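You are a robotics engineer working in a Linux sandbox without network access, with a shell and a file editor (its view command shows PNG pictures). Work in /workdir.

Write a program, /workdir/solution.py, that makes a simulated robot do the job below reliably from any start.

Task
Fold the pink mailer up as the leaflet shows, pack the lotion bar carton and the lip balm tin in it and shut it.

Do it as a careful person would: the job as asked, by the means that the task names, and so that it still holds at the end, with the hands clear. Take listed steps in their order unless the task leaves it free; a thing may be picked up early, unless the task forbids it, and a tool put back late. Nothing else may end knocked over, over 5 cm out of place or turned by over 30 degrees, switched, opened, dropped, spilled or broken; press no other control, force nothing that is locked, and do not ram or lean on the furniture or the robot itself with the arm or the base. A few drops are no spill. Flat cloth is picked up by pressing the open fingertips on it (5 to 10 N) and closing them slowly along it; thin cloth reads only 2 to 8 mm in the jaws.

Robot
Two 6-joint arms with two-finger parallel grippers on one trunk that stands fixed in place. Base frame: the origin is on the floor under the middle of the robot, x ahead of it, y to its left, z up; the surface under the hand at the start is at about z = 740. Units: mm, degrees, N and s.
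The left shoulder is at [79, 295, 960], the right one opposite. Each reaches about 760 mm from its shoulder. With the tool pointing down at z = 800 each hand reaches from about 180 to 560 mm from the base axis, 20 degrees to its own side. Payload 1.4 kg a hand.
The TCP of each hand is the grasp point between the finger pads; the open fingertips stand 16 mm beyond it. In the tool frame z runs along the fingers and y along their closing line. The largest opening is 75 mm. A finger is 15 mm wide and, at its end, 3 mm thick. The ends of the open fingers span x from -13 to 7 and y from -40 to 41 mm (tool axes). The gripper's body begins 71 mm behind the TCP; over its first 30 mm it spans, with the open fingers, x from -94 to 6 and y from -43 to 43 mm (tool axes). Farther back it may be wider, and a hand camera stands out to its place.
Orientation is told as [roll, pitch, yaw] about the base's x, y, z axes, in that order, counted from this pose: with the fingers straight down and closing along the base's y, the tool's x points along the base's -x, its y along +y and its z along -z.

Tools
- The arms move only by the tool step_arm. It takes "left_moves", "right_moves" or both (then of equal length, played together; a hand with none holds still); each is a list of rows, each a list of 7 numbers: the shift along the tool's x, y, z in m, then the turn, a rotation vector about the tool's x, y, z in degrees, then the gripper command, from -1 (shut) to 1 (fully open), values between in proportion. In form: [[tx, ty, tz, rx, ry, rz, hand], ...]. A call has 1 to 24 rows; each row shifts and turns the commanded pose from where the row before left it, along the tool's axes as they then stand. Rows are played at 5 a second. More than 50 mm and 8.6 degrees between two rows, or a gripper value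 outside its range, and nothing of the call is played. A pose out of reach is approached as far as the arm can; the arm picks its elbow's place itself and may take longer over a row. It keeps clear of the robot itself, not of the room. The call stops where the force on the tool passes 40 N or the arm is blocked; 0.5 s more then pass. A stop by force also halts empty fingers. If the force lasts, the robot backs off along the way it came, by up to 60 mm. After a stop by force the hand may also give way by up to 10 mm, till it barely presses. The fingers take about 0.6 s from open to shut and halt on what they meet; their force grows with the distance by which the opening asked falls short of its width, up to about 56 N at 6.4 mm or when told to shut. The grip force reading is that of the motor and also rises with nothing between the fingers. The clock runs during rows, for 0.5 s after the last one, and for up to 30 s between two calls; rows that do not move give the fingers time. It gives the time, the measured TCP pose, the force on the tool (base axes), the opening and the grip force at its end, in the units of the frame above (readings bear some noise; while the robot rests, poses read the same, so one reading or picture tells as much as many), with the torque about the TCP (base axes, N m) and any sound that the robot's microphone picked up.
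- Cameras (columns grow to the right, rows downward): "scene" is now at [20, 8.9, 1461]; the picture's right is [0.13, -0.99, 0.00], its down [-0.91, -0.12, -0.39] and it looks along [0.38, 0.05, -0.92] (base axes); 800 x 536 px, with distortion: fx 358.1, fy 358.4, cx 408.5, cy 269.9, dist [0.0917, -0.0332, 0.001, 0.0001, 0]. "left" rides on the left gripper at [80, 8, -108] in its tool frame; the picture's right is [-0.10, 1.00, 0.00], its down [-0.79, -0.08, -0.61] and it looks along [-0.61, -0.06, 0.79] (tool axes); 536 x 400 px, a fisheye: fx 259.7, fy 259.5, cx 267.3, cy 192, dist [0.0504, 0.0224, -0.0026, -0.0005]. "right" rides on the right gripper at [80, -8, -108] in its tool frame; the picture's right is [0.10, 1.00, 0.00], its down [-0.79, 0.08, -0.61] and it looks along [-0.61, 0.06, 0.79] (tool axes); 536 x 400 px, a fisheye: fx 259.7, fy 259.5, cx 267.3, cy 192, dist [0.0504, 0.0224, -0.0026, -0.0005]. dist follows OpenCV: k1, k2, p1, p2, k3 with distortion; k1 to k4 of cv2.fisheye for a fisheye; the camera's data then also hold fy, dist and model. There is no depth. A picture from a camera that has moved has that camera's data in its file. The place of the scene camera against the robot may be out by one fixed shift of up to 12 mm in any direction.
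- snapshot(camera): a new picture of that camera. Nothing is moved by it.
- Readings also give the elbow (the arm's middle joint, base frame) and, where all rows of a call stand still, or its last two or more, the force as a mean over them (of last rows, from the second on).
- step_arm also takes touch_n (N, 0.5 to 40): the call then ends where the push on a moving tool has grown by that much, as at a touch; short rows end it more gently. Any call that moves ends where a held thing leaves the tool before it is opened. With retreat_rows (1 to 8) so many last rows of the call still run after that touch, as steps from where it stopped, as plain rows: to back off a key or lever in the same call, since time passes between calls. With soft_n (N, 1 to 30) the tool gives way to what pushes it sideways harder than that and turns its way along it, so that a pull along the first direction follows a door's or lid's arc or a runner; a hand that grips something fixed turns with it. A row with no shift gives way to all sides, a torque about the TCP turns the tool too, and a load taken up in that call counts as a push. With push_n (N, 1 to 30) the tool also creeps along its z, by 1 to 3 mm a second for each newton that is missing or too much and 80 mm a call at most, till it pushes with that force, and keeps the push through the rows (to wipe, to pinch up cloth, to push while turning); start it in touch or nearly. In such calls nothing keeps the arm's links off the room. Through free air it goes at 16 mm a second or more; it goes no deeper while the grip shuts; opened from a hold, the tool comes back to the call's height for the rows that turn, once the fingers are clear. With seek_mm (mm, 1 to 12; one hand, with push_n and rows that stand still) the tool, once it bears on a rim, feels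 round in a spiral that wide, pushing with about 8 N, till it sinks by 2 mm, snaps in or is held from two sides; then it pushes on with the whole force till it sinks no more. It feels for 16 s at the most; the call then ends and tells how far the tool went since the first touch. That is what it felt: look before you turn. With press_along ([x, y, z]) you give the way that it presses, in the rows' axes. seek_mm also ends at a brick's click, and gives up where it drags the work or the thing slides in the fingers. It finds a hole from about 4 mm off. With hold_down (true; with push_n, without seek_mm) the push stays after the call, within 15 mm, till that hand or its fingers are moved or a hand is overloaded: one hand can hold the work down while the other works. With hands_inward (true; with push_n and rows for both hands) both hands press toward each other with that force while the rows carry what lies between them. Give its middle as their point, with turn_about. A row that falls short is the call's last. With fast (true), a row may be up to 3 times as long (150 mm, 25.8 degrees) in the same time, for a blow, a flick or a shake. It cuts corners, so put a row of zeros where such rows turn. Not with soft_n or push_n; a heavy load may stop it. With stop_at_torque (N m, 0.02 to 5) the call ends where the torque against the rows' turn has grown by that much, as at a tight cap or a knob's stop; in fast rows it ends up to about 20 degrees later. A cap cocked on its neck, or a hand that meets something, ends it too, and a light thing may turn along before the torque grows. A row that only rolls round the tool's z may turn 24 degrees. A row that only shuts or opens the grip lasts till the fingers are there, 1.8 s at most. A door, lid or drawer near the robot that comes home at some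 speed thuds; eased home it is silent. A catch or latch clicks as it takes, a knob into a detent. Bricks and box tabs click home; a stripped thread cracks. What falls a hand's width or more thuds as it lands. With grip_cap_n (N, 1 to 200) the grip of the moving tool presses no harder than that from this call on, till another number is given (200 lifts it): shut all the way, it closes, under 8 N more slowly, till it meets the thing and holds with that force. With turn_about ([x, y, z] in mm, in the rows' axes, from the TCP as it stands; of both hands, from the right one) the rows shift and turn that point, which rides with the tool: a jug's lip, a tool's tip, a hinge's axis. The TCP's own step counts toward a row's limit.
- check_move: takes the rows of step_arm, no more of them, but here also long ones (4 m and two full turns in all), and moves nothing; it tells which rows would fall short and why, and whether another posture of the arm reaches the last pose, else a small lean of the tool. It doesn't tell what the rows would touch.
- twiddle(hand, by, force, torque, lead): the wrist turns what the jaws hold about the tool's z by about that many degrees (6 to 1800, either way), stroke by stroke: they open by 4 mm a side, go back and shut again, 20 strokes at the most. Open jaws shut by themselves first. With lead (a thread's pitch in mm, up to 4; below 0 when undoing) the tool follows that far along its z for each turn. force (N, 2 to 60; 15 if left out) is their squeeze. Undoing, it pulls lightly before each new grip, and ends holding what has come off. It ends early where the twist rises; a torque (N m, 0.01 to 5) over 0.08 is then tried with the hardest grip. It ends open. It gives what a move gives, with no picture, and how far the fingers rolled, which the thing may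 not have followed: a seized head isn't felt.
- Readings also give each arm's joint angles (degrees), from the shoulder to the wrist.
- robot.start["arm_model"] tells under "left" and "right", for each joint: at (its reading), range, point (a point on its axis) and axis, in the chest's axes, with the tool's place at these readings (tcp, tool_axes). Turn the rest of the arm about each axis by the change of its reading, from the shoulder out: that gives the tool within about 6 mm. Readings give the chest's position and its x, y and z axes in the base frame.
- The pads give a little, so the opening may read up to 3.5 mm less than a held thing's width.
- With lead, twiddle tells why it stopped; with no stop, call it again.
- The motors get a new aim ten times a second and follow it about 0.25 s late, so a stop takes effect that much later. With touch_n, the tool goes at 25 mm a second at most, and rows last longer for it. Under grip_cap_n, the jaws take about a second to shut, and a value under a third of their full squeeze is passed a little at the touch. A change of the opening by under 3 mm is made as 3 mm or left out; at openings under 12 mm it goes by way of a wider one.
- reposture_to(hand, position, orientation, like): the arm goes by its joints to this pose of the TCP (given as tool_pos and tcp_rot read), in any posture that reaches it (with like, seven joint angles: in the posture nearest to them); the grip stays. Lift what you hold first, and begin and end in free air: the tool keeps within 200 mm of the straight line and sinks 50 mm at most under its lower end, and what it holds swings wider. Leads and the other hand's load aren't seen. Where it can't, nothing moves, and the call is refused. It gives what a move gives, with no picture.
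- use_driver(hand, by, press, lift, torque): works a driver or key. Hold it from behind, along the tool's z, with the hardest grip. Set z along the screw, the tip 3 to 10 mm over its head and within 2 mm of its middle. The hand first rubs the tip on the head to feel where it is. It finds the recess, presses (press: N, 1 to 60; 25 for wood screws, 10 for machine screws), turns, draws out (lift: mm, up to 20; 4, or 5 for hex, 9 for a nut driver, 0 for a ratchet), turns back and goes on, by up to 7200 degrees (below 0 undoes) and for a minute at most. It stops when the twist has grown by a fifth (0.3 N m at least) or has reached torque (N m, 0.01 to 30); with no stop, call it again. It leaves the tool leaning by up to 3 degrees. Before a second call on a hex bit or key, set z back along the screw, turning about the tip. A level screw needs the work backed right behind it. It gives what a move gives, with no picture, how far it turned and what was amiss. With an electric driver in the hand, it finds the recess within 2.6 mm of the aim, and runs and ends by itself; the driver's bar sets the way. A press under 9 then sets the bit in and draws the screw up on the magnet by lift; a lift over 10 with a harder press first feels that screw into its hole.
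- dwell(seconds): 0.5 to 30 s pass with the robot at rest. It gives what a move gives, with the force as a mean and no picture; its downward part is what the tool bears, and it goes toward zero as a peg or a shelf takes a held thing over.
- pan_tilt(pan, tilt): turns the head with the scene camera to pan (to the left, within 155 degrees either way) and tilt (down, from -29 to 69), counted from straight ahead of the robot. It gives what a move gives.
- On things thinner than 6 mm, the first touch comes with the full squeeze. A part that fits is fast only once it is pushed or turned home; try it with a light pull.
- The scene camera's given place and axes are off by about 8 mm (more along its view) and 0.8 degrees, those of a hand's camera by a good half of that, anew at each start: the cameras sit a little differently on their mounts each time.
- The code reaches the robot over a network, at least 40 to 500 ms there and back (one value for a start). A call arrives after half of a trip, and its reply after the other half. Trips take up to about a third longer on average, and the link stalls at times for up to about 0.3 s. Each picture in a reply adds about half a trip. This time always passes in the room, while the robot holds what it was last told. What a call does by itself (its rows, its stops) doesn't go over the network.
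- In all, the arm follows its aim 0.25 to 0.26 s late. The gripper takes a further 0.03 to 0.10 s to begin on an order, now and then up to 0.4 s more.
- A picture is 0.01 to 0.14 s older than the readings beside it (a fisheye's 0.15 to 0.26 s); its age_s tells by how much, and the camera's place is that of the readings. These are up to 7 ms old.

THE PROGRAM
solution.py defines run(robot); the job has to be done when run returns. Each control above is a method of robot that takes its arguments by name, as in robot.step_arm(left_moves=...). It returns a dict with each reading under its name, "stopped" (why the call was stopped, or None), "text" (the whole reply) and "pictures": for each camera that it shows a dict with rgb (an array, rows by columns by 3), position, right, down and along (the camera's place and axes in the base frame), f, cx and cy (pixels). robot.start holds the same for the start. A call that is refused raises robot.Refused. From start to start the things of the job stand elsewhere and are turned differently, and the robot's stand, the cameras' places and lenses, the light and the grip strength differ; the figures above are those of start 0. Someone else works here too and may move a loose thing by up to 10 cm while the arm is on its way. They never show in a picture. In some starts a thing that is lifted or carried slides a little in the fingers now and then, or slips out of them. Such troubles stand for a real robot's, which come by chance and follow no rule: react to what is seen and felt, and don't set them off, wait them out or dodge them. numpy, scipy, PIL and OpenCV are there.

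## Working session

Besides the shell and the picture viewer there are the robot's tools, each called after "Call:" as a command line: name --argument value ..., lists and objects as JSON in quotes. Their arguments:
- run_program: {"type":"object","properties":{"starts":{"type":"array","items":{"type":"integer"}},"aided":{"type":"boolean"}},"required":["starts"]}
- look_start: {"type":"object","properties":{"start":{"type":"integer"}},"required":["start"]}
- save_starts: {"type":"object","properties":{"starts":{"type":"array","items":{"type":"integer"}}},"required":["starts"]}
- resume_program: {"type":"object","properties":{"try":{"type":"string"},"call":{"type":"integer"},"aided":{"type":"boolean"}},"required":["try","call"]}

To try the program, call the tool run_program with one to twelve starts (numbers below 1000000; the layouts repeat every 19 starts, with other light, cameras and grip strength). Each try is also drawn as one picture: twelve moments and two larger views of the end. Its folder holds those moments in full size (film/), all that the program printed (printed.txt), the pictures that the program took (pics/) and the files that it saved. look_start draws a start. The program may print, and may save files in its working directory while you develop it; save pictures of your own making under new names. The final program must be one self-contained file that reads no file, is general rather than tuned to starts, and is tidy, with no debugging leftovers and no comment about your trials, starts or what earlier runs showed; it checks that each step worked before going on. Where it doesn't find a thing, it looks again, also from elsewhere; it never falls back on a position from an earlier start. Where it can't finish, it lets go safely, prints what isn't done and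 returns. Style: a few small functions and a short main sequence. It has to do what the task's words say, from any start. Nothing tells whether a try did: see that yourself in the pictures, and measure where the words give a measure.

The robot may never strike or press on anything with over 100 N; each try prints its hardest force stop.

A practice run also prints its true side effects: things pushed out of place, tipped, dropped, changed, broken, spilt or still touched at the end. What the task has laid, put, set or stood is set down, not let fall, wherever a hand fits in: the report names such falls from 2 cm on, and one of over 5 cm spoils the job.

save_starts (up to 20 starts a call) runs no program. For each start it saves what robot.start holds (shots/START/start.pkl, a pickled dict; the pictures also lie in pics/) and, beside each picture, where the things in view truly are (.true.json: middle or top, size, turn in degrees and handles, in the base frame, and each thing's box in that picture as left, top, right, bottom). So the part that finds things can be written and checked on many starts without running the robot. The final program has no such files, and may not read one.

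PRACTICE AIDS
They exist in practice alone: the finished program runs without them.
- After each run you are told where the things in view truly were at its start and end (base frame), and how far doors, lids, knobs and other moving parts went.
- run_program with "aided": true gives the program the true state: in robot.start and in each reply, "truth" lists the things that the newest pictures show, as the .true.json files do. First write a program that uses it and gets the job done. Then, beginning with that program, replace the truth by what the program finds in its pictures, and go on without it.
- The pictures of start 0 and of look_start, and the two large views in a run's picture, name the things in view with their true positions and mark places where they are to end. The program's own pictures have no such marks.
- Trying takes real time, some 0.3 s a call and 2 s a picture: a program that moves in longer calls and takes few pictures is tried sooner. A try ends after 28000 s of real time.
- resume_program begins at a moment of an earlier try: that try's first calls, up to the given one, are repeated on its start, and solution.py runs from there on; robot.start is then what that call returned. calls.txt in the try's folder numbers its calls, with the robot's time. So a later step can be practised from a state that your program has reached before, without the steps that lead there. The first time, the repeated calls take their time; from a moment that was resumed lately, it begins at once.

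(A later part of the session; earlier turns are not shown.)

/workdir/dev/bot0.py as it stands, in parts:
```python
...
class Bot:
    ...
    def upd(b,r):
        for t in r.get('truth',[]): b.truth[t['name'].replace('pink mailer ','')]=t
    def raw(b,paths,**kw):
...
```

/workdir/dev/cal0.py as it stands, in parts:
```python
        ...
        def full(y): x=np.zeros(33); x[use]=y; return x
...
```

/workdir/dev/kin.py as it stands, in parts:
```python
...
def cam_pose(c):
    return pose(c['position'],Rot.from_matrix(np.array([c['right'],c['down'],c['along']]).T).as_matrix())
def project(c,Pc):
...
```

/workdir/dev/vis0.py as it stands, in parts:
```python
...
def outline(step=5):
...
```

```bash
mkdir -p /workdir/src; cd /workdir/src; cat > a_geom.py <<'E'
import cv2
import numpy as np
from scipy.ndimage import map_coordinates
from scipy.optimize import least_squares
from scipy.spatial.transform import Rotation

inv, norm = np.linalg.inv, np.linalg.norm

# ---------------------------------------------------------------- geometry (mm, degrees)

TABLE = 740.0
SIDE = {"left": 1, "right": -1}
OTHER = {"left": "right", "right": "left"}
DOWN = np.diag([-1.0, 1.0, -1.0])
TIP = np.array([2.0, 0.0, 16.0])  # middle of the fingers' ends in the tool frame
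LIMITS = np.array([[-148, 173], [-88, 118], [2, 175], [-88, 88], [2, 178], [-118, 118.0]])


def rot(x=0.0, y=0.0, z=0.0):
    """Matrix of a rotation vector."""
    return cv2.Rodrigues(np.radians([float(x), float(y), float(z)]))[0]


def rotvec(R):
    return Rotation.from_matrix(R[:3, :3]).as_rotvec(degrees=True)


def pose(p=(0, 0, 0), R=np.eye(3)):
    T = np.eye(4)
    T[:3, :3], T[:3, 3] = R, p
    return T


def twist(x):
    return pose(x[:3], rot(*x[3:6]))


def apply(T, points):
    return np.asarray(points, float) @ T[:3, :3].T + T[:3, 3]


def between(A, B, t):
    turn = rot(*(t * rotvec(inv(A) @ B)))
    return pose(A[:3, 3] * (1 - t) + B[:3, 3] * t, A[:3, :3] @ turn)


def unit(v):
    return v / (norm(v, axis=-1, keepdims=True) + 1e-12)


def sin(a):
    return np.sin(np.radians(a))


def cos(a):
    return np.cos(np.radians(a))


def atan2(y, x):
    return np.degrees(np.arctan2(y, x))


def forward(side, q):
    """TCP pose of the ideal arm."""
    s = SIDE[side]
    yaw = rot(z=-s * q[0])
    pitch = rot(y=q[1] + q[2] + q[3] - 180)
    wrist = (rot(y=q[1]) @ [0, 0, 264] + rot(y=q[1] + q[2] - 90) @ [245, 0, 60]
             + pitch @ [0, 0, -74] + [20, 0, 0])
    R = yaw @ pitch @ rot(x=s * (q[4] - 90)) @ rot(z=s * q[5]) @ DOWN
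    return pose([60, 300 * s, 960] + yaw @ wrist + R @ [44, 0, 166.3], R)


def inverse(side, T):
    """Joint angles of the ideal arm; NaN where the pose is too far away."""
    s = SIDE[side]
    wrist = apply(T, [-44, 0, -166.3]) - [60, 300 * s, 960]
    yaw = atan2(wrist[1], wrist[0])
    R = rot(z=-yaw) @ T[:3, :3] @ DOWN
    pitch, roll = atan2(R[0, 2], R[2, 2]), atan2(-R[1, 2], np.hypot(R[1, 0], R[1, 1]))
    x, _, z = rot(z=-yaw) @ wrist - [20, 0, 0] - rot(y=pitch) @ [0, 0, -74]
    fore = np.hypot(245, 60)
    c = (x * x + z * z - 264 ** 2 - fore ** 2) / (2 * 264 * fore)
    if abs(c) > 1:
        return np.full(6, np.nan)
    bend = np.degrees(np.arccos(c))
    q2 = atan2(x, z) - atan2(fore * sin(bend), 264 + fore * c)
    q3 = bend + atan2(60, 245)
    return np.array([-s * yaw, q2, q3, pitch + 180 - q2 - q3, 90 + s * roll, s * atan2(R[1, 0], R[1, 1])])


def weight_torque(q):
    """Rough torque (N m) that the arm's own weight puts on each joint."""
    wrist = -1.2 * sin(q[1] + q[2] + q[3] - 180)
    elbow = 4.9 * sin(q[1] + q[2] - 13.8) + wrist
    return np.array([0, 8.3 * sin(q[1]) + elbow, elbow, wrist, 0, 0])
E
cat > b_arm.py <<'E'


# ---------------------------------------------------------------- arms

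class Failed(Exception):
    """A step could not be done."""


class Arm:
    """One arm: what it was told, what it reads, and how its true pose differs from that."""

    STIFFNESS = np.radians([80, 80, 80, 10, 10, 10])  # N m per degree
    # errors: 4 joint offsets, 6 of the base, 6 of the camera's mount, 3 of flex, 2 of backlash
    USUAL = np.r_[np.zeros(16), 0.05, 0.0, 0.4, 0.18, 0.05]
    SPREAD = np.r_[1, 1, 4, 4, 10, 10, 8, 1, 1, 2, 4, 4, 4, 0.5, 0.5, 3, 0.04, 0.05, 0.3, 0.1, 0.05]

    def __init__(self, side, start):
        self.side = side
        self.errors = self.USUAL.copy()
        self.drag = np.ones(6)    # friction of each joint, against the usual
        self.droop = np.zeros(6)  # where each joint rests, against its command
        self.way = np.zeros(6)    # the way each joint last went, -1 to 1
        self.force = np.zeros(3)
        self.opening = 75.0
        self.read(start)
        self.sent = self.reading
        self.mount = inv(self.reading) @ camera_pose(start["pictures"][side])
        self.goal = self.where()

    def read(self, reply):
        R = Rotation.from_euler("xyz", reply[self.side + "_tcp_rot"], degrees=True).as_matrix()
        self.reading = pose(reply[self.side + "_tool_pos"], R @ DOWN)
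        self.q = inverse(self.side, self.reading)
        self.width = reply[self.side + "_grip_width"]

    def base(self, errors):
        foot = pose([60, 300 * SIDE[self.side], 960])
        return foot @ twist(errors[4:10]) @ inv(foot)

    @staticmethod
    def joint_error(errors, q, way):
        return (np.r_[0, errors[:4], 0] + np.r_[0, errors[16:19], 0, 0] * weight_torque(q)
                - np.r_[errors[19:21], 0, 0, 0, 0] * way + np.r_[0, 0, 0, 0, 0, errors[21]])

    def true_tool(self, q, way, errors):
        return self.base(errors) @ forward(self.side, q + self.joint_error(errors, q, way))

    def loaded_way(self):
        return np.tanh(5 * (inverse(self.side, self.sent) - self.q))

    def where(self):
        """True pose of the fingers' ends."""
        return self.true_tool(self.q, self.loaded_way(), self.errors) @ pose(TIP)

    def camera(self):
        return self.where() @ pose(-TIP) @ self.mount @ twist(self.errors[10:16])

    def joints_for(self, tip):
        """Readings at which the fingers' ends are truly at this pose, backlash aside."""
        q = inverse(self.side, inv(self.base(self.errors)) @ tip @ pose(-TIP))
        return q - self.joint_error(self.errors, q, np.zeros(6))

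    def reaches(self, tip, margin=4):
        q = self.joints_for(tip)
        return bool(np.all(q > LIMITS[:, 0] + margin) and np.all(q < LIMITS[:, 1] - margin) and q[2] > 24)

    @staticmethod
    def usual_friction(q):
        return np.array([0.27, 0.15, 0.25, 0.55, 0.7, 0.52]) + [0, 0.125, 0.13, 0.35, 0, 0] * abs(weight_torque(q))

    def give(self, q, force):
        """Joint offsets that make the soft joints press with this force at the fingers' ends."""
        if not np.any(force):
            return np.zeros(6)
        here = apply(forward(self.side, q), TIP)
        levers = np.array([apply(forward(self.side, q + d), TIP) - here for d in np.eye(6) * 0.1])
        return levers @ force / np.radians(100) / self.STIFFNESS

    def row(self, tip, force, opening, trim=0):
        """The row that takes the fingers' ends to a true pose, friction allowed for."""
        q = self.joints_for(tip)
        if np.isnan(q).any():
            raise Failed("a pose is out of the %s arm's reach" % self.side)
        self.way = np.clip(self.way + (q - self.joints_for(self.goal)) / 0.12, -1, 1)
        lead = 0.92 * self.drag * self.usual_friction(q) + np.r_[self.errors[19:21], 0, 0, 0, 0]
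        aim = q + lead * self.way - self.droop + self.give(q, force) + trim
        self.goal, self.force, self.opening = tip, force, opening
        return forward(self.side, np.clip(aim, LIMITS[:, 0] + 0.5, LIMITS[:, 1] - 0.5))


Arm.USUAL = np.r_[Arm.USUAL, 0]
Arm.SPREAD = np.r_[1, 1, 4, 4, 10, 10, 8, 1, 1, 2, 4, 4, 4, 0.5, 0.5, 0.5, 0.04, 0.05, 0.3, 0.1, 0.05, 3]


class Body:
    """Both arms and the cameras."""

    def __init__(self, robot):
        self.robot = robot
        self.arms = {side: Arm(side, robot.start) for side in SIDE}
        self.head = np.eye(4)  # error of the scene camera's given pose
        self.sounds = ""

    def __getitem__(self, side):
        return self.arms[side]

    def take(self, reply):
        for arm in self.arms.values():
            arm.read(reply)
        self.reply = reply
        self.sounds += " ".join(line for line in reply["text"].splitlines() if "click" in line)

    def reposture(self, side, tool):
        """Go to a TCP pose by the joints; afterwards the commanded pose is known exactly."""
        angles = Rotation.from_matrix(tool[:3, :3] @ DOWN).as_euler("xyz", degrees=True)
        self.take(self.robot.reposture_to(hand=side, position=tool[:3, 3].tolist(), orientation=angles.tolist()))
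        arm = self[side]
        arm.sent, arm.force = tool, np.zeros(3)
        arm.way, arm.goal = arm.loaded_way(), arm.where()

    def play(self, aims, **options):
        """Send commanded poses: a list of {side: (pose, opening)}."""
        rows = {side: [] for side in aims[0]}
        for aim in aims:
            steps = [inv(self[side].sent) @ T for side, (T, _) in aim.items()]
            parts = 1 + int(max(max(norm(D[:3, 3]) / 48, norm(rotvec(D)) / 8.3) for D in steps))
            for side, (T, opening) in aim.items():
                arm, start = self[side], self[side].sent
                for k in range(1, parts + 1):
                    D = inv(arm.sent) @ between(start, T, k / parts)
                    rows[side].append(np.r_[D[:3, 3] / 1000, rotvec(D), np.clip(opening / 37.5 - 1, -1, 1)].tolist())
                    arm.sent = arm.sent @ D
        for k in range(0, len(rows[side]), 24):
            self.take(self.robot.step_arm(**{s + "_moves": r[k:k + 24] for s, r in rows.items()}, **options))
            if self.reply["stopped"]:
                raise Failed("a move was stopped: %s" % self.reply["stopped"])

    def move(self, speed=25, rest=1, **paths):
        """Lead the hands through their lists of waypoints together, at so many mm a row."""
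        paths = {side: p if isinstance(p, list) else [p] for side, p in paths.items()}
        aims = []
        for k in range(max(map(len, paths.values()))):
            legs = {}
            for side, path in paths.items():
                arm, to = self[side], path[min(k, len(path) - 1)]
                legs[side] = Way(arm.goal, arm.opening, arm.force), to
            count = int(np.ceil(max(a.rows_to(b, speed) for a, b in legs.values())))
            for t in np.arange(1, count + 1) / count:
                points = {side: a.toward(b, t) for side, (a, b) in legs.items()}
                aims.append({side: (self[side].row(p.tip, p.force, p.opening), p.opening) for side, p in points.items()})
        self.play(aims + aims[-1:] * rest)

    def settle(self, *sides, within=0.7, tries=4):
        """Work off what friction leaves between the goal and the readings (in free air)."""
        trims = {side: np.zeros(6) for side in sides}
        for _ in range(tries):
            aim = {}
            for side in sides:
                arm = self[side]
                if norm((arm.where() - arm.goal)[:3, 3]) > within:
                    miss = arm.joints_for(arm.goal) - arm.joints_for(arm.where())
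                    off = abs(miss) > [0.05, 0.05, 0.06, 0.1, 0.12, 0.3]
                    back = off & (miss * arm.way <= 0)
                    trims[side] = np.where(back, 0, trims[side] + off * (abs(arm.way) == 1) * np.clip(miss, -1, 1))
                    arm.way = np.where(off, np.sign(miss), arm.way)
                    aim[side] = arm.row(arm.goal, arm.force, arm.opening, trims[side]), arm.opening
            if not aim:
                return
            self.play([aim] * 2)

    def look(self, camera):
        data = self.robot.snapshot(camera=camera)["pictures"][camera]
        return View(data, camera_pose(data) @ self.head if camera == "scene" else self[camera].camera())


class Way:
    """A waypoint: true pose of the fingers' ends, their opening, and the force that they press with."""

    def __init__(self, tip, opening=None, force=(0, 0, 0)):
        self.tip, self.opening, self.force = tip, opening, np.array(force, float)

    def rows_to(self, other, speed):
        D = inv(self.tip) @ other.tip
        gap = 0 if other.opening is None else abs(other.opening - self.opening)
        return max(1, norm(D[:3, 3]) / speed, norm(rotvec(D)) / min(7, 1 + speed / 2),
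                   norm(other.force - self.force) / 3, gap / 25)

    def toward(self, other, t):
        opening = self.opening if other.opening is None else self.opening + t * (other.opening - self.opening)
        return Way(between(self.tip, other.tip, t), opening, self.force + t * (other.force - self.force))
E
cat > c_view.py <<'E'


# ---------------------------------------------------------------- pictures

def camera_pose(data):
    axes = np.array([data["right"], data["down"], data["along"]]).T
    return pose(data["position"], Rotation.from_matrix(axes).as_matrix())


class View:
    """A picture with its lens and the pose of its camera."""

    def __init__(self, data, camera):
        self.data, self.camera = data, camera
        self.rgb = cv2.GaussianBlur(np.asarray(data["rgb"], np.float32), (0, 0), 0.8)
        self.pink = (self.rgb[..., 0] - self.rgb[..., 1]) / (self.rgb[..., 0] + 25)
        self.light = self.rgb.max(-1)

    def project(self, points, camera=None):
        x, y, z = np.moveaxis(apply(inv(self.camera if camera is None else camera), points), -1, 0)
        k = self.data["dist"]
        if self.data["model"] == "fisheye":
            r = np.hypot(x, y) + 1e-9
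            t = np.arctan2(r, z)
            s = t * np.polyval([k[3], k[2], k[1], k[0], 1], np.minimum(t * t, 2.6)) / r
            a, b = x * s, y * s
        else:
            x, y = x / z, y / z
            r2 = x * x + y * y
            s = np.polyval([k[4], k[1], k[0], 1], np.minimum(r2, 2.5))
            a = x * s + 2 * k[2] * x * y + k[3] * (r2 + 2 * x * x)
            b = y * s + 2 * k[3] * x * y + k[2] * (r2 + 2 * y * y)
        return np.stack([self.data["f"] * a + self.data["cx"], self.data["fy"] * b + self.data["cy"]], -1)


def sample(image, pixels):
    return map_coordinates(image, [pixels[..., 1], pixels[..., 0]], order=1, cval=np.nan)


# Half of the flat blank's outline. x runs from the front wall to the lid, y to the left.
OUTLINE = [
    [(268, 0), (268, 53), (266.5, 60.7), (262.1, 67.1), (255.7, 71.5), (248, 73), (214, 73)],
    [(206.5, 79), (186.5, 130.5), (157, 130.5), (147, 124), (138, 116.5), (126.5, 104), (118.5, 92), (115, 82)],
    [(111, 87), (109, 109), (94.5, 133.5), (60, 133.5)], [(53.5, 137), (53.5, 148)],
    [(49.5, 152), (46.5, 215.5), (12, 215.5)], [(-12, 215.5), (-46.5, 215.5), (-49.5, 152)],
    [(-53.5, 148), (-53.5, 137)], [(-60, 133.5), (-94.5, 133.5), (-109, 109), (-111, 87)],
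    [(-112, 84), (-112, 13)]]


def outline_points():
    """Points along the flat blank's edge and their outward normals."""
    points, normals = [], []
    for line in map(np.array, OUTLINE):
        for a, b in zip(line, line[1:]):
            count, along = max(1, int(norm(b - a) / 5)), unit(b - a)
            for t in (np.arange(count) + 0.5) / count:
                for s in (1, -1):
                    points.append([*(a + t * (b - a)) * [1, s], 2.5])
                    normals.append([along[1], -s * along[0], 0])
    return np.array(points), np.array(normals)


def outline_edges(view, blank, reach):
    """Where the picture shows the flat blank's edge: model points, their pixels, the edge's normals there."""
    points, normals = outline_points()
    at, out, along = (view.project(apply(blank, points + d)) for d in (0, normals, np.cross([0, 0, 1], normals)))
    across = unit((along - at)[:, ::-1] * [1, -1])
    across *= np.sign((across * (out - at)).sum(1))[:, None]
    steps = np.arange(-reach - 3, reach + 3.1, 0.5)
    lines = at[:, None] + across[:, None] * steps[:, None]
    pink, light = sample(view.pink, lines), np.nan_to_num(sample(view.light, lines))
    clear = np.minimum(light[:, :-12], light[:, 12:]) > 0.4 * np.percentile(light, 85)
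    drop = np.nan_to_num((pink[:, 3:-9] - pink[:, 9:-3]) * clear)
    near = abs(np.arange(drop.shape[1]) - drop.argmax(1)[:, None]) < 6
    weights = np.maximum(drop - 0.5 * drop.max(1)[:, None], 0) * near
    shift = weights @ steps[6:-6] / (weights.sum(1) + 1e-9)
    seen = drop.max(1) > 0.035
    return apply(blank, points[seen]), (at + across * shift[:, None])[seen], across[seen]


def edge_misses(view, edges, camera):
    points, pixels, across = edges
    return ((view.project(points, camera) - pixels) * across).sum(1)


def lock_on_blank(view, blank, reaches=(40, 25, 15, 8, 4, 3)):
    """Correct the view's camera pose by the flat blank's outline; gives the edges, or None if they don't fit."""
    for reach in reaches:
        edges = outline_edges(view, blank, reach)
        fit = least_squares(lambda x: np.r_[edge_misses(view, edges, view.camera @ twist(x)), 0.05 * x],
                            np.zeros(6), loss="cauchy", f_scale=reach / 5)
        view.camera = view.camera @ twist(fit.x)
    return edges if (abs(fit.fun[:-6]) < 0.7).sum() > max(50, 0.6 * len(edges[0])) else None


def top_view(view, height, x=(130, 800), y=(-560, 560), step=2.0):
    """The picture as a map of the level plane at this height, and the place of each of its cells."""
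    grid = np.stack(np.meshgrid(np.arange(*x, step), np.arange(*y, step), [height], indexing="ij"), -1)[:, :, 0]
    pixels = view.project(grid).astype(np.float32)
    return cv2.remap(view.rgb, pixels[..., 0], pixels[..., 1], cv2.INTER_LINEAR), grid


def find_blank(view):
    """Pose of the flat blank in a scene picture, or None."""
    image, grid = top_view(view, TABLE + 3, x=(-120, 900), y=(-600, 600), step=4.0)
    pink = np.clip((image[..., 0] - image[..., 1]) / (image[..., 0] + 25), 0, 0.25)
    half = np.concatenate(OUTLINE)
    shape = np.r_[half, half[::-1] * [1, -1]]
    best = 0.5, None
    for yaw in range(-180, 180, 3):
        stencil = np.zeros((141, 141), np.float32)
        corners = shape @ rot(z=yaw)[:2, :2].T / 4 + 70
        cv2.fillPoly(stencil, [np.round(corners[:, ::-1] * 16).astype(np.int32)], 1, shift=4)
        _, score, _, (col, row) = cv2.minMaxLoc(cv2.matchTemplate(pink, stencil, cv2.TM_CCOEFF_NORMED))
        if score > best[0]:
            best = score, pose([*grid[row + 70, col + 70, :2], TABLE], rot(z=yaw))
    blank = best[1]
    if blank is None:
        return None
    for reach in (8, 4, 3):
        points, pixels, across = outline_edges(view, blank, reach)
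        local = apply(inv(blank), points)
        fit = least_squares(lambda x: edge_misses(view, (apply(blank @ slide(x), local), pixels, across), None),
                            np.zeros(3), loss="cauchy", f_scale=reach / 3)
        blank = blank @ slide(fit.x)
    return blank


def slide(x):
    """A shift and a turn on the table."""
    return pose([x[0], x[1], 0], rot(z=x[2]))


FINGER_ENDS = np.array([[6.5, -38.4, 16], [6.5, 38.4, 16]])


def finger_end_pixels(views, mount):
    """Where a hand's camera shows the ends of its open fingers."""
    image = np.percentile([v.rgb[..., 0] for v in views], 70, axis=0)
    found = []
    for end in FINGER_ENDS:
        at, behind = views[0].project([end, end - [4, 0, 20]], mount)
        along = unit(at - behind)
        across = along[::-1] * [-1, 1]
        a, b = np.meshgrid(np.arange(-45, 35, 0.25), np.arange(-35, 35, 0.25), indexing="ij")
        patch = sample(image, at + a[..., None] * along + b[..., None] * across)
        dark = patch < np.percentile(patch, [2, 65]).mean()
        labels = cv2.connectedComponents(dark.astype(np.uint8))[1]
        finger = labels == np.bincount(labels[0][dark[0]]).argmax()
        top = a[finger & (finger.sum(1) >= 8)[:, None]].max()
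        found.append(at + top * along + b[finger & (a > top - 5)].mean() * across)
    return np.array(found)
E
cat > d_cal.py <<'E'


# ---------------------------------------------------------------- getting ready

def parked(side):
    return pose([300, 400 * SIDE[side], 930], DOWN)


def hand(heading=0.0, lean=0.0, roll=0.0):
    """Tool axes: the fingers lean from straight down toward the heading and are rolled about themselves."""
    return rot(z=heading) @ rot(y=-lean) @ rot(z=roll) @ DOWN


def locate_blank(body):
    """Find the flat blank with the scene camera, and correct that camera by it."""
    for pan, tilt in ((0, 62), (0, 50), (20, 60), (-20, 60)):
        body.take(body.robot.pan_tilt(pan=pan, tilt=tilt))
        view = body.look("scene")
        blank = find_blank(view)
        given = view.camera
        if blank is not None and lock_on_blank(view, blank, (6, 4, 3)):
            body.head = body.head @ inv(given) @ view.camera
            return blank
    raise Failed("the flat mailer was not found")


# Poses for the left hand to see the blank from: place against the blank's middle, heading, lean, roll.
SURVEY = [((40, 130, 130), -40, 10, 0), ((60, 150, 70), -80, 35, -10), ((20, 110, 60), -90, 40, 60),
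          ((90, 60, 70), -90, 25, 85), ((110, 30, 110), -50, 0, 50), ((70, -30, 70), 20, 20, -30),
          ((20, -70, 90), -45, 25, -25), ((-20, -20, 60), -60, 0, -50), ((-30, 40, 70), -20, 30, -65),
          ((30, 20, 120), -75, 15, 0), ((100, 90, 60), -30, 20, 20), ((40, 60, 50), -130, 20, 80)]


def calibrate(body, side, blank):
    """Learn an arm's errors from its camera's views of the flat blank."""
    arm, s = body[side], SIDE[side]
    shots, rests = [], []
    for (x, y, z), heading, lean, roll in SURVEY:
        tip = pose(blank[:3, 3] + [x, s * y, z], hand(s * heading, lean, s * roll))
        if not arm.reaches(tip, 8):
            continue
        body.move(**{side: Way(tip, 75)}, speed=35, rest=3)
        rests.append((arm.q - inverse(side, arm.sent), arm.way * arm.usual_friction(arm.q), abs(arm.way) == 1))
        view = body.look(side)
        edges = lock_on_blank(view, blank)
        if edges:
            shots.append((view, edges, arm.q, arm.loaded_way()))
            if len(shots) in (1, 3):
                fit_errors(arm, shots)
    if len(shots) < 5:
        raise Failed("the %s hand's camera did not see the mailer well enough" % side)
    fit = fit_errors(arm, shots, finger_end_pixels([shot[0] for shot in shots], arm.mount))
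    lag, friction, valid = map(np.array, zip(*rests))
    for j in range(6):
        def misses(x):
            return np.r_[((x[0] - x[1] * friction[:, j] - lag[:, j]) * valid[:, j]), 0.5 * x[0], 0.3 * (x[1] - 1)]
        arm.droop[j], arm.drag[j] = least_squares(misses, [0, 1], loss="soft_l1", f_scale=0.15).x
    log(side, len(shots), np.median(abs(fit.fun)), arm.errors, arm.droop, arm.drag)  # DEV
    body.move(**{side: Way(parked(side))}, speed=40, rest=0)


def fit_errors(arm, shots, ends=None):
    def misses(errors):
        mount = arm.mount @ twist(errors[10:16])
        parts = [edge_misses(view, edges, arm.true_tool(q, way, errors) @ mount) for view, edges, q, way in shots]
        parts = [0.35 * np.concatenate(parts) * trusted, (errors - arm.USUAL) / arm.SPREAD]
        if ends is not None:
            parts.append(3 * (shots[0][0].project(FINGER_ENDS, mount) - ends).ravel())
        return np.concatenate(parts)
    trusted = np.concatenate([abs(edge_misses(view, edges, None)) < 1 for view, edges, _, _ in shots])
    fit = least_squares(misses, arm.errors, x_scale=arm.SPREAD, max_nfev=12)
    arm.errors = fit.x
    return fit
E
cat > ../dev/lib.py <<'E'
"""dev loader: all of src plus helpers"""
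import glob,pickle,sys,os,time
for _f in sorted(glob.glob('/workdir/src/*.py')): exec(compile(open(_f).read(),_f,'exec'))
np.set_printoptions(precision=1,suppress=True,linewidth=170)
_out=[None]
def log(*a):
    a=[round(float(x),2) if isinstance(x,(float,np.floating)) else x for x in a]
    print(*a,file=_out[0] or sys.stdout,flush=True)
SHORT={'front wall':'F','back wall':'B','lid':'lid','tuck flap':'tuck'}
for _s in SIDE:
    for _a,_b in (('front ear','fe'),('back ear','be'),('outer wall','o'),('wall top','t'),('inner wall','i'),('lid wing','w')): SHORT[_s+' '+_a]=_s[0].upper()+_b
class Spy:
    """records calls, truth and pictures"""
    def __init__(s,robot,n=0):
        s.r=robot; s.start=robot.start; s.Refused=robot.Refused; s.n=n; s.truth={}; s.seen=set(); s.note(robot.start); s.k=0
    def note(s,r):
        if 'truth' in r:
            s.seen=set()
            for t in r['truth']:
                n=t['name'].replace('pink mailer ',''); n=SHORT.get(n,n); s.truth[n]=t; s.seen.add(n)
    def __getattr__(s,name):
        def call(**k):
            s.n+=1; r=getattr(s.r,name)(**k); s.note(r)
            for l in r['text'].splitlines():
                if any(w in l for w in ('sound','click','thud','heard','short','reach')): log('  TEXT',l)
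            return r
        return call
    def angles(s): return {n:round(s.truth[n]['now']) for n in SHORT.values() if n in s.seen}
def begin(robot,state=None):
    _out[0]=open('out.txt','w')
    if state is None:
        spy=Spy(robot); body=Body(spy); return body,None
    n,d,extra=pickle.load(open(glob.glob('/workdir/runs/'+state.replace('/','*/')+'.pkl')[0],'rb'))
    body=Body.__new__(Body); body.__dict__.update(d); body.robot=Spy(robot,n); return body,extra
def mark(body,name,extra=None):
    d={k:v for k,v in body.__dict__.items() if k!='robot'}
    pickle.dump((body.robot.n,d,extra),open(name+'.pkl','wb')); log('MARK',name,'call',body.robot.n,'t',body.reply['time'])
def shot(body,tag,cams=('scene',),box=None):
    A={}
    for c in cams:
        v=body.look(c); body.robot.k+=1; A.update(body.robot.angles())
        pickle.dump((v.data,v.camera,box,{n:body.robot.truth[n] for n in body.robot.seen},{s:(body[s].where(),body[s].width,body[s].q) for s in SIDE}),open('v%03d_%s_%s.pkl'%(body.robot.k,tag,c),'wb'))
    m=body.robot.truth.get('pink mailer',{})
    log(tag,' '.join('%s=%d'%x for x in A.items() if x[1]),m.get('centre'),m.get('yaw'),m.get('tilt'))
def tell(body,tag,box,*sides):
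    o=[]
    for s in sides:
        a=body[s]; w=(inv(box)@a.where())[:3,3]; o+=[s[0],w,'err',w-(inv(box)@a.goal)[:3,3],'w',a.width]
    m=body.robot.truth.get('pink mailer',{})
    log(tag,*o,' '.join('%s=%d'%x for x in body.robot.angles().items() if x[1]),*[int(x) for x in m.get('centre',[])],m.get('yaw'),m.get('tilt'))
E
cat > ../dev/sheet.py <<'E'
"""sheet.py RUN [pattern] [cols]: contact sheet of saved views"""
import sys; sys.path.insert(0,'/workdir/dev')
from lib import *
import re
d=glob.glob('/workdir/runs/%s*'%sys.argv[1])[0]; pat=sys.argv[2] if len(sys.argv)>2 else ''; cols=int(sys.argv[3]) if len(sys.argv)>3 else 4
o=[]; W,H=(400,300) if cols>3 else (536,400)
for f in sorted(glob.glob(d+'/v*.pkl')):
    if not re.search(pat,os.path.basename(f)): continue
    data,cam,box,*_=pickle.load(open(f,'rb')); im=data['rgb']
    if 'scene' in f:
        x,y=View(data,cam).project(apply(box,[20,0,40]) if box is not None else [400,0,780]).astype(int); im=im[max(0,y-90):y+90,x-120:x+120]
    im=cv2.resize(im,(W,H),interpolation=cv2.INTER_CUBIC); cv2.putText(im,os.path.basename(f)[1:-4],(3,14),0,.5,(0,0,255),1); o.append(im)
while len(o)%cols: o.append(o[0]*0)
cv2.imwrite('/tmp/a.png',np.vstack([np.hstack(o[i:i+cols]) for i in range(0,len(o),cols)])[...,::-1])
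E
cd ..; cat > solution.py <<'E'
import sys; sys.path.insert(0,'/workdir/dev')
from lib import *
def run(robot):
    body,_=begin(robot); np.set_printoptions(precision=2)
    for s in SIDE: body.reposture(s,parked(s))
    M=locate_blank(body); log(M[:3,3],rotvec(M),body.head[:3,3],rotvec(body.head))
    for s in SIDE: calibrate(body,s,M)
    shot(body,'cal',box=M); mark(body,'cal',M)
    for s in SIDE:
        k=SIDE[s]
        for p,R in (((0,0),hand(-45*k)),((-70,180*k),hand(-90*k,45,90*k)),((130,170*k),hand(-60*k,20))):
            body.move(**{s:[Way(M@pose([*p,50],R),0),Way(M@pose([*p,12],R),0)]}); tell(body,'free',M,s)
            body.settle(s); tell(body,'settled',M,s)
            body.move(**{s:[Way(M@pose([*p,0],R)),Way(M@pose([*p,0],R),0,(0,0,-4))]},speed=4); tell(body,'touch',M,s); log(body.reply[s+'_contact_force'])
            body.move(**{s:Way(M@pose([*p,50],R),0)})
        body.move(**{s:Way(parked(s))})
E
cd dev; python3 - <<'E'
from lib import *
import json
for s in range(19):
    d=pickle.load(open(f'../shots/{s}/start.pkl','rb')); c=d['pictures']['scene']; v=View(c,camera_pose(c)); t=time.time(); M=find_blank(v)
    m=json.load(open(f'../shots/{s}/pics/000_scene.true.json'))['things'][0]
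    print(s,M[:3,3]-m['centre'],round(rotvec(M)[2]-m['yaw']-90,1),bool(lock_on_blank(v,M,(6,4,3))),round(time.time()-t,1),end=' | ')
E
```

```text
0 [ 9.6 13.  -1. ] 0.5 True 0.3 | 1 [ 4.9  2.  -1. ] 0.1 True 0.3 | 2 [-6.1 11.  -1. ] 0.6 True 0.3 | 3 [ 7.  25.4 -1. ] 1.0 True 0.3 | 4 [ 3.1 11.6 -1. ] -0.4 True 0.3 | 5 [ 0.8  7.1 -1. ] 0.1 True 0.3 | 6 [-8.3 -6.2 -1. ] -0.1 True 0.3 | 7 [ 5.2 -2.6 -1. ] -0.6 True 0.3 | 8 [-3.3 -2.1 -1. ] -0.5 True 0.3 | 9 [-5.5 -4.1 -1. ] 0.5 True 0.3 | 10 [10.7  4.2 -1. ] 0.2 True 0.3 | 11 [ 7.7  0.6 -1. ] 0.6 True 0.3 | 12 [ 9.2 -1.1 -1. ] 0.6 True 0.3 | 13 [-16.1   0.1  -1. ] 0.7 True 0.3 | 14 [ 3.4 -0.3 -1. ] -0.1 True 0.3 | 15 [ 8.9  6.2 -1. ] 1.1 True 0.3 | 16 [ 4.6  9.6 -1. ] 0.6 True 0.3 | 17 [-16.1  -0.7  -1. ] 0.2 True 0.3 | 18 [-3.2  2.3 -1. ] 1.3 True 0.3 | 
```

Call:
run_program --starts '[3]' --aided true

```text
start 3: the program ran to its end; ended at 145 s after 88 calls; force stops 0; side effects: none; picture: runs/006_start3/film.png
truly, at the start (base frame, mm): pink mailer middle [383.0, 40.0, 741.0], turned -87.0 degrees; lotion bar carton middle [511.0, 355.0, 749.0], turned -98.0 degrees; pink mailer inside top [387.0, 40.0, 743.0], turned -87.0 degrees; lip balm tin middle [510.0, -287.0, 748.0], turned -111.0 degrees; pink mailer right inner wall middle [392.0, -146.0, 741.0], turned to -0.0 degrees (shut 90.0, open 0.0); pink mailer left inner wall middle [375.0, 225.0, 741.0], turned to -0.0 degrees (shut 90.0, open 0.0); pink mailer right wall top middle [390.0, -113.0, 741.0], turned to -0.0 degrees (shut 90.0, open 0.0); pink mailer left wall top middle [376.0, 192.0, 741.0], turned to -0.0 degrees (shut 90.0, open 0.0); pink mailer right front ear middle [308.0, -72.0, 741.0], turned to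 -0.0 degrees (shut 90.0, open 0.0); pink mailer right outer wall middle [389.0, -79.0, 741.0], turned to -0.0 degrees (shut 90.0, open 0.0)
truly, at the end (base frame, mm): pink mailer middle [383.0, 40.0, 742.0], turned -87.0 degrees; lotion bar carton middle [511.0, 355.0, 749.0], turned -98.0 degrees; pink mailer inside top [387.0, 40.0, 743.0], turned -87.0 degrees; lip balm tin middle [510.0, -287.0, 748.0], turned -111.0 degrees; pink mailer left inner wall middle [375.0, 225.0, 742.0], turned to -0.0 degrees (shut 90.0, open 0.0); pink mailer left wall top middle [376.0, 192.0, 742.0], turned to -0.0 degrees (shut 90.0, open 0.0); pink mailer left outer wall middle [378.0, 159.0, 742.0], turned to 0.0 degrees (shut 90.0, open 0.0); pink mailer left front ear middle [298.0, 143.0, 742.0], turned to 0.0 degrees (shut 90.0, open 0.0); pink mailer left back ear middle [459.0, 151.0, 742.0], turned to 0.0 degrees (shut 90.0, open 0.0); pink mailer right inner wall middle [392.0, -146.0, 742.0], turned to -0.0 degrees (shut 90.0, open 0.0); pink mailer right wall top middle [390.0, -113.0, 742.0], turned to -0.0 degrees (shut 90.0, open 0.0); pink mailer left lid wing middle [541.0, 146.0, 741.0], turned to 0.0 degrees (shut 90.0, open 0.0); pink mailer front wall middle [302.0, 36.0, 742.0], turned to 0.0 degrees (shut 90.0, open 0.0); pink mailer right front ear middle [308.0, -72.0, 742.0], turned to 0.0 degrees (shut 90.0, open 0.0); pink mailer right outer wall middle [389.0, -79.0, 742.0], turned to 0.0 degrees (shut 90.0, open 0.0); pink mailer back wall middle [465.0, 43.0, 742.0], turned to -0.0 degrees (shut 90.0, open 0.0)
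truly, parts that move: pink mailer right inner wall turns from 90 (shut) to 0 (open) degrees: -0 at the start, -0 to -0 on the way, -0 at the end; pink mailer left inner wall turns from 90 (shut) to 0 (open) degrees: -0 at the start, -0 to -0 on the way, -0 at the end; pink mailer right wall top turns from 90 (shut) to 0 (open) degrees: -0 at the start, -0 to -0 on the way, -0 at the end; pink mailer left wall top turns from 90 (shut) to 0 (open) degrees: -0 at the start, -0 to -0 on the way, -0 at the end; pink mailer right front ear turns from 90 (shut) to 0 (open) degrees: -0 at the start, -0 to -0 on the way, 0 at the end; pink mailer right outer wall turns from 90 (shut) to 0 (open) degrees: -0 at the start, -0 to -0 on the way, 0 at the end; pink mailer left outer wall turns from 90 (shut) to 0 (open) degrees: -0 at the start, -0 to -0 on the way, 0 at the end; pink mailer left front ear turns from 90 (shut) to 0 (open) degrees: -0 at the start, -0 to -0 on the way, 0 at the end
```

```bash
cd /workdir; cat runs/006*/out.txt
```

```text
[390.82  65.33 740.  ] [0.   0.   3.98] [ -4.02 -10.45   9.19] [-0.71  0.21 -0.07]
left 11 0.19 [-0.16  0.44 -2.09  3.56 -5.05 14.52  2.41  0.54 -0.55  0.11  0.29  0.67 -4.29 -0.17 -0.18  0.04  0.02  0.01  0.82  0.25  0.01 -1.35] [ 0.01  0.12  0.28 -0.15  0.04  0.03] [0.72 0.95 0.92 0.88 1.05 1.19]
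right 10 0.17 [ 0.42 -0.66  3.88 -1.27 27.01 18.1  -1.32 -0.93 -0.11  0.52  2.46 -0.51  6.7   0.23 -0.13  0.26 -0.   -0.    0.74  0.27  0.11 -0.69] [-0.02  0.15  0.24 -0.06  0.1  -0.05] [0.86 1.02 0.91 1.15 1.02 1.16]
cal  [383.0, 40.0, 741.0] -87.0 0
MARK cal call 49 t 74.6
free l [-3.36 -1.54 11.75] err [-3.36 -1.54 -0.25] w 0.0  383 40 741 -87.0 0
settled l [-0.26 -0.99 13.03] err [-0.26 -0.99  1.03] w 0.0  383 40 741 -87.0 0
touch l [-0.48 -1.73  2.96] err [-0.48 -1.73  2.96] w 0.0  383 40 741 -87.0 0
[-0.6, -0.7, 8.6]
free l [-68.25 184.38  10.94] err [ 1.75  4.38 -1.06] w 0.0  383 40 742 -87.0 0
settled l [-68.59 179.87  12.32] err [ 1.41 -0.13  0.32] w 0.0  383 40 742 -87.0 0
touch l [-70.38 180.54   1.64] err [-0.38  0.54  1.64] w 0.0  383 40 742 -87.0 0
[-2.0, 1.1, 7.8]
free l [127.76 171.47  10.69] err [-2.24  1.47 -1.31] w 0.0  383 40 742 -87.0 0
settled l [130.03 170.59  11.63] err [ 0.03  0.59 -0.37] w 0.0  383 40 742 -87.0 0
touch l [129.96 170.92   2.87] err [-0.04  0.92  2.87] w 0.0  383 40 742 -87.0 0
[-1.5, 0.9, 7.6]
free r [-2.64 -0.32  9.77] err [-2.64 -0.32 -2.23] w 0.0  383 40 742 -87.0 0
settled r [ 1.5  0.9 12.6] err [1.5 0.9 0.6] w 0.0  383 40 742 -87.0 0
touch r [-1.41 -0.11  1.86] err [-1.41 -0.11  1.86] w 0.0  383 40 741 -87.0 0
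[-1.0, -2.1, 8.1]
free r [ -69.78 -183.38   10.94] err [ 0.22 -3.38 -1.06] w 0.0  383 40 742 -87.0 0
settled r [ -69.94 -179.98   12.15] err [0.06 0.02 0.15] w 0.0  383 40 742 -87.0 0
touch r [ -70.73 -180.28    0.39] err [-0.73 -0.28  0.39] w 0.0  383 40 742 -87.0 0
[-2.0, -1.9, 5.4]
free r [ 129.67 -172.91   10.3 ] err [-0.33 -2.91 -1.7 ] w 0.0  383 40 742 -87.0 0
settled r [ 131.28 -170.5    11.61] err [ 1.28 -0.5  -0.39] w 0.0  383 40 742 -87.0 0
touch r [ 129.79 -170.73    0.86] err [-0.21 -0.73  0.86] w 0.0  383 40 742 -87.0 0
[1.5, -0.7, 9.1]
```

```bash
cd /workdir; cat >> dev/lib.py <<'E'
def low(p,R,w):
    """tip pose with the lower finger's end at p"""
    y=R[:,1]*-np.sign(R[2,1]); return pose(np.array(p,float)-y*(w/2+1.5),R)
E
cat > solution.py <<'E'
import sys; sys.path.insert(0,'/workdir/dev')
from lib import *
def run(robot):
    body,M=begin(robot,'006/cal')
    R=hand(60,15,0)
    body.move(right=[Way(M@pose([0,-40,50],R),0),Way(M@pose([0,-40,10],R),0)])
    body.move(right=[Way(M@pose([0,-40,2],R),0,(0,0,-8))],speed=4)
    for lean in (60,45):
        R=hand(-90,lean,90); w=30
        W=lambda y,z,f=0:Way(M@low([-28,y,z],R,w),w,(0,0,-f))
        body.move(left=[W(228,50),W(228,8)]); body.settle('left')
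        body.move(left=[W(228,1,1)],speed=4); tell(body,'down',M,'left')
        for y in (220,214,208,202,196):
            body.move(left=[W(y,1,1)],speed=3); tell(body,'y%d'%y,M,'left')
        shot(body,'in',('left','right'),M)
        for z in (4,8,14):
            body.move(left=[W(196,z)],speed=3); tell(body,'z%d'%z,M,'left')
        shot(body,'up',('left','right'),M)
        body.move(left=[W(235,10)],speed=8); tell(body,'out',M,'left')
    mark(body,'a',M)
E
```

```text
(no output)
```

Call:
resume_program --try "006_start3" --call 49 --aided true

```text
start 3: the program ran to its end; ended at 122 s after 38 calls; force stops 0; side effects: mailer is still touched; picture: runs/007_start3/film.png
truly, at the start (base frame, mm): pink mailer middle [383.0, 40.0, 741.0], turned -87.0 degrees; lotion bar carton middle [511.0, 355.0, 749.0], turned -98.0 degrees; pink mailer inside top [387.0, 40.0, 743.0], turned -87.0 degrees; lip balm tin middle [510.0, -287.0, 748.0], turned -111.0 degrees; pink mailer right inner wall middle [392.0, -146.0, 741.0], turned to -0.0 degrees (shut 90.0, open 0.0); pink mailer left inner wall middle [375.0, 225.0, 741.0], turned to -0.0 degrees (shut 90.0, open 0.0); pink mailer right wall top middle [390.0, -113.0, 741.0], turned to -0.0 degrees (shut 90.0, open 0.0); pink mailer left wall top middle [376.0, 192.0, 741.0], turned to -0.0 degrees (shut 90.0, open 0.0); pink mailer right front ear middle [308.0, -72.0, 741.0], turned to -0.0 degrees (shut 90.0, open 0.0); pink mailer right outer wall middle [389.0, -79.0, 741.0], turned to -0.0 degrees (shut 90.0, open 0.0)
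truly, at the end (base frame, mm): pink mailer middle [383.0, 29.0, 741.0], turned -86.0 degrees; lotion bar carton middle [511.0, 355.0, 749.0], turned -98.0 degrees; pink mailer inside top [387.0, 29.0, 743.0], turned -86.0 degrees; pink mailer left inner wall middle [372.0, 214.0, 744.0], turned to 1.0 degrees (shut 90.0, open 0.0); pink mailer right outer wall middle [391.0, -90.0, 742.0], turned to 0.0 degrees (shut 90.0, open 0.0); pink mailer front wall middle [302.0, 23.0, 742.0], turned to 0.0 degrees (shut 90.0, open 0.0); pink mailer left wall top middle [374.0, 181.0, 742.0], turned to 1.2 degrees (shut 90.0, open 0.0); pink mailer back wall middle [465.0, 34.0, 742.0], turned to 0.0 degrees (shut 90.0, open 0.0); pink mailer right front ear middle [310.0, -84.0, 742.0], turned to 0.0 degrees (shut 90.0, open 0.0); pink mailer right back ear middle [470.0, -74.0, 742.0], turned to 0.0 degrees (shut 90.0, open 0.0); pink mailer right wall top middle [393.0, -124.0, 742.0], turned to -0.0 degrees (shut 90.0, open 0.0); pink mailer left outer wall middle [376.0, 147.0, 742.0], turned to 0.5 degrees (shut 90.0, open 0.0); pink mailer right inner wall middle [395.0, -157.0, 742.0], turned to -0.0 degrees (shut 90.0, open 0.0); pink mailer left front ear middle [296.0, 131.0, 742.0], turned to 0.0 degrees (shut 90.0, open 0.0); pink mailer left back ear middle [457.0, 141.0, 742.0], turned to 0.0 degrees (shut 90.0, open 0.0); pink mailer lid middle [545.0, 39.0, 742.0], turned to -0.0 degrees (shut 90.0, open 0.0)
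truly, parts that move: pink mailer right inner wall turns from 90 (shut) to 0 (open) degrees: -0 at the start, -0 to -0 on the way, -0 at the end; pink mailer left inner wall turns from 90 (shut) to 0 (open) degrees: -0 at the start, -0 to 1 on the way, 1 at the end; pink mailer right wall top turns from 90 (shut) to 0 (open) degrees: -0 at the start, -0 to -0 on the way, -0 at the end; pink mailer left wall top turns from 90 (shut) to 0 (open) degrees: -0 at the start, -0 to 1.2 on the way, 1.2 at the end; pink mailer right front ear turns from 90 (shut) to 0 (open) degrees: -0 at the start, -0 to -0 on the way, 0 at the end; pink mailer right outer wall turns from 90 (shut) to 0 (open) degrees: -0 at the start, -0 to -0 on the way, 0 at the end; pink mailer left outer wall turns from 90 (shut) to 0 (open) degrees: -0 at the start, -0 to 0.5 on the way, 0.5 at the end; pink mailer left front ear turns from 90 (shut) to 0 (open) degrees: -0 at the start, -0 to -0 on the way, 0 at the end
```

```bash
cd /workdir; cat runs/007*/out.txt; python3 dev/sheet.py 007; head -3 runs/007*/calls.txt; tail -1 runs/007*/calls.txt
```

```text
down l [-27.7 220.   16.4] err [0.3 0.3 1.1] w 29.9  383 40 741 -87.0 0
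y220 l [-25.9 216.8  16.9] err [2.1 5.1 1.7] w 29.9  383 40 741 -87.0 0
y214 l [-25.  211.7  16.9] err [3.  6.  1.6] w 29.9  383 40 741 -87.0 0
y208 l [-22.7 209.2  16.9] err [5.3 9.5 1.6] w 29.9  383 40 741 -87.0 0
y202 l [-22.3 204.5  17.1] err [ 5.7 10.8  1.8] w 29.9  383 35 741 -87.0 0
y196 l [-22.3 198.8  16.6] err [ 5.7 11.1  1.4] w 29.9  383 30 741 -87.0 0
in  [383.0, 29.0, 741.0] -87.0 0
z4 l [-22.6 197.8  17.3] err [ 5.4 10.1 -1. ] w 30.1  383 29 741 -86.0 0
z8 l [-24.  197.8  17.8] err [ 4.  10.  -4.5] w 30.2  383 29 741 -86.0 0
z14 l [-27.6 188.5  25.6] err [ 0.4  0.8 -2.7] w 30.1  383 29 741 -86.0 0
up  [383.0, 29.0, 741.0] -86.0 0
out l [-25.7 227.7  24.7] err [2.3 0.9 0.4] w 30.1  383 29 741 -86.0 0
down l [-25.9 217.5  14.1] err [2.1 1.2 1.4] w 29.8  383 29 741 -86.0 0
y220 l [-24.5 213.4  14.2] err [3.5 5.  1.6] w 30.1  383 29 741 -86.0 0
y214 l [-23.2 210.1  14.2] err [4.8 7.7 1.5] w 30.1  383 29 741 -86.0 0
y208 l [-22.5 205.4  14.1] err [5.5 9.  1.4] w 30.1  383 29 741 -86.0 0
y202 l [-21.1 199.9  14.2] err [6.9 9.5 1.5] w 30.1  383 29 741 -86.0 0
y196 l [-23.7 194.2  14.1] err [4.3 9.8 1.4] w 30.1  383 29 741 -86.0 0
in  [383.0, 29.0, 741.0] -86.0 0
z4 l [-24.3 194.   14.4] err [ 3.7  9.6 -1.2] w 30.2  383 29 741 -86.0 0
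z8 l [-24.4 193.9  14.6] err [ 3.6  9.5 -5.1] w 30.2  383 29 741 -86.0 0
z14 l [-27.7 184.7  23.5] err [ 0.3  0.4 -2.2] w 30.1 Lt=1 Li=1 383 29 741 -86.0 0
up Lt=1 Li=1 [383.0, 29.0, 741.0] -86.0 0
out l [-27.2 222.3  22.6] err [ 0.8 -1.   1. ] w 30.1 Lt=1 Li=1 383 29 741 -86.0 0
MARK a call 87 t 122.3
1 1.1 s reposture_to
2 2.1 s reposture_to
3 3.3 s pan_tilt
87 122.3 s step_arm
```

View /tmp/a.png

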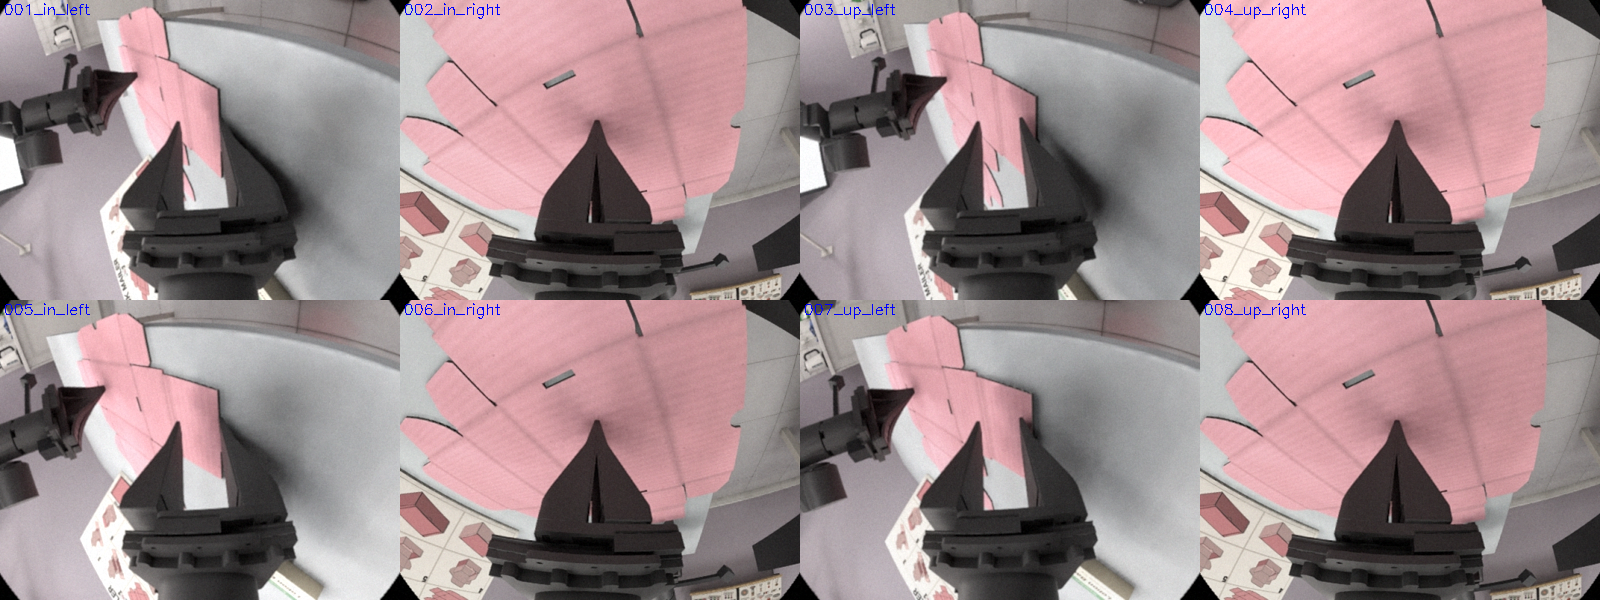

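```bash
cd /workdir; cat >> dev/lib.py <<'E'
def track_flat(body,side,blank):
    view=body.look(side)
    for reach in (25,12,6,3):
        points, pixels, across = outline_edges(view, blank, reach)
        local = apply(inv(blank), points)
        fit = least_squares(lambda x: edge_misses(view, (apply(blank @ slide(x), local), pixels, across), None), np.zeros(3), loss="cauchy", f_scale=reach / 4)
        blank = blank @ slide(fit.x)
    return blank
def true_box(body):
    m=body.robot.truth['pink mailer']; return pose([*m['centre'][:2],740],rot(z=m['yaw']+90))
E
cat > solution.py <<'E'
import sys; sys.path.insert(0,'/workdir/dev')
from lib import *
def run(robot):
    body,M=begin(robot,'006/cal')
    R=hand(60,15,0)
    body.move(right=[Way(M@pose([0,-40,50],R),0),Way(M@pose([0,-40,10],R),0)])
    body.move(right=[Way(M@pose([0,-40,2],R),0),Way(M@pose([0,-40,2],R),0,(0,0,-16))],speed=4)
    for lean,w in ((30,30),(15,30),(0,30),(25,0)):
        M=track_flat(body,'right',M); log('lean',lean,w)
        R=hand(-90,lean+.01,90)
        W=lambda y,z,f=0,g=0:Way(M@low([-28,y,z],R,w),w,M[:3,:3]@(0,-g,-f))
        body.move(left=[W(223,50),W(223,8)]); body.settle('left')
        body.move(left=[W(223,1.5)],speed=3); tell(body,'down',M,'left')
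        body.move(left=[W(216,2.5),W(216,2.5,0,3.5)],speed=3); tell(body,'in',M,'left')
        for z in (8,16,30):
            body.move(left=[W(216-z*z/200,z,0,3)],speed=3); tell(body,'z%d'%z,M,'left')
        shot(body,'up',('left',),M)
        body.move(left=[W(235,30)],speed=8); tell(body,'out',M,'left')
        body.move(left=[W(235,50),W(200,50),W(200,5),W(200,50)],speed=12); tell(body,'flat',M,'left')
    mark(body,'a',M)
E
```

```text
(no output)
```

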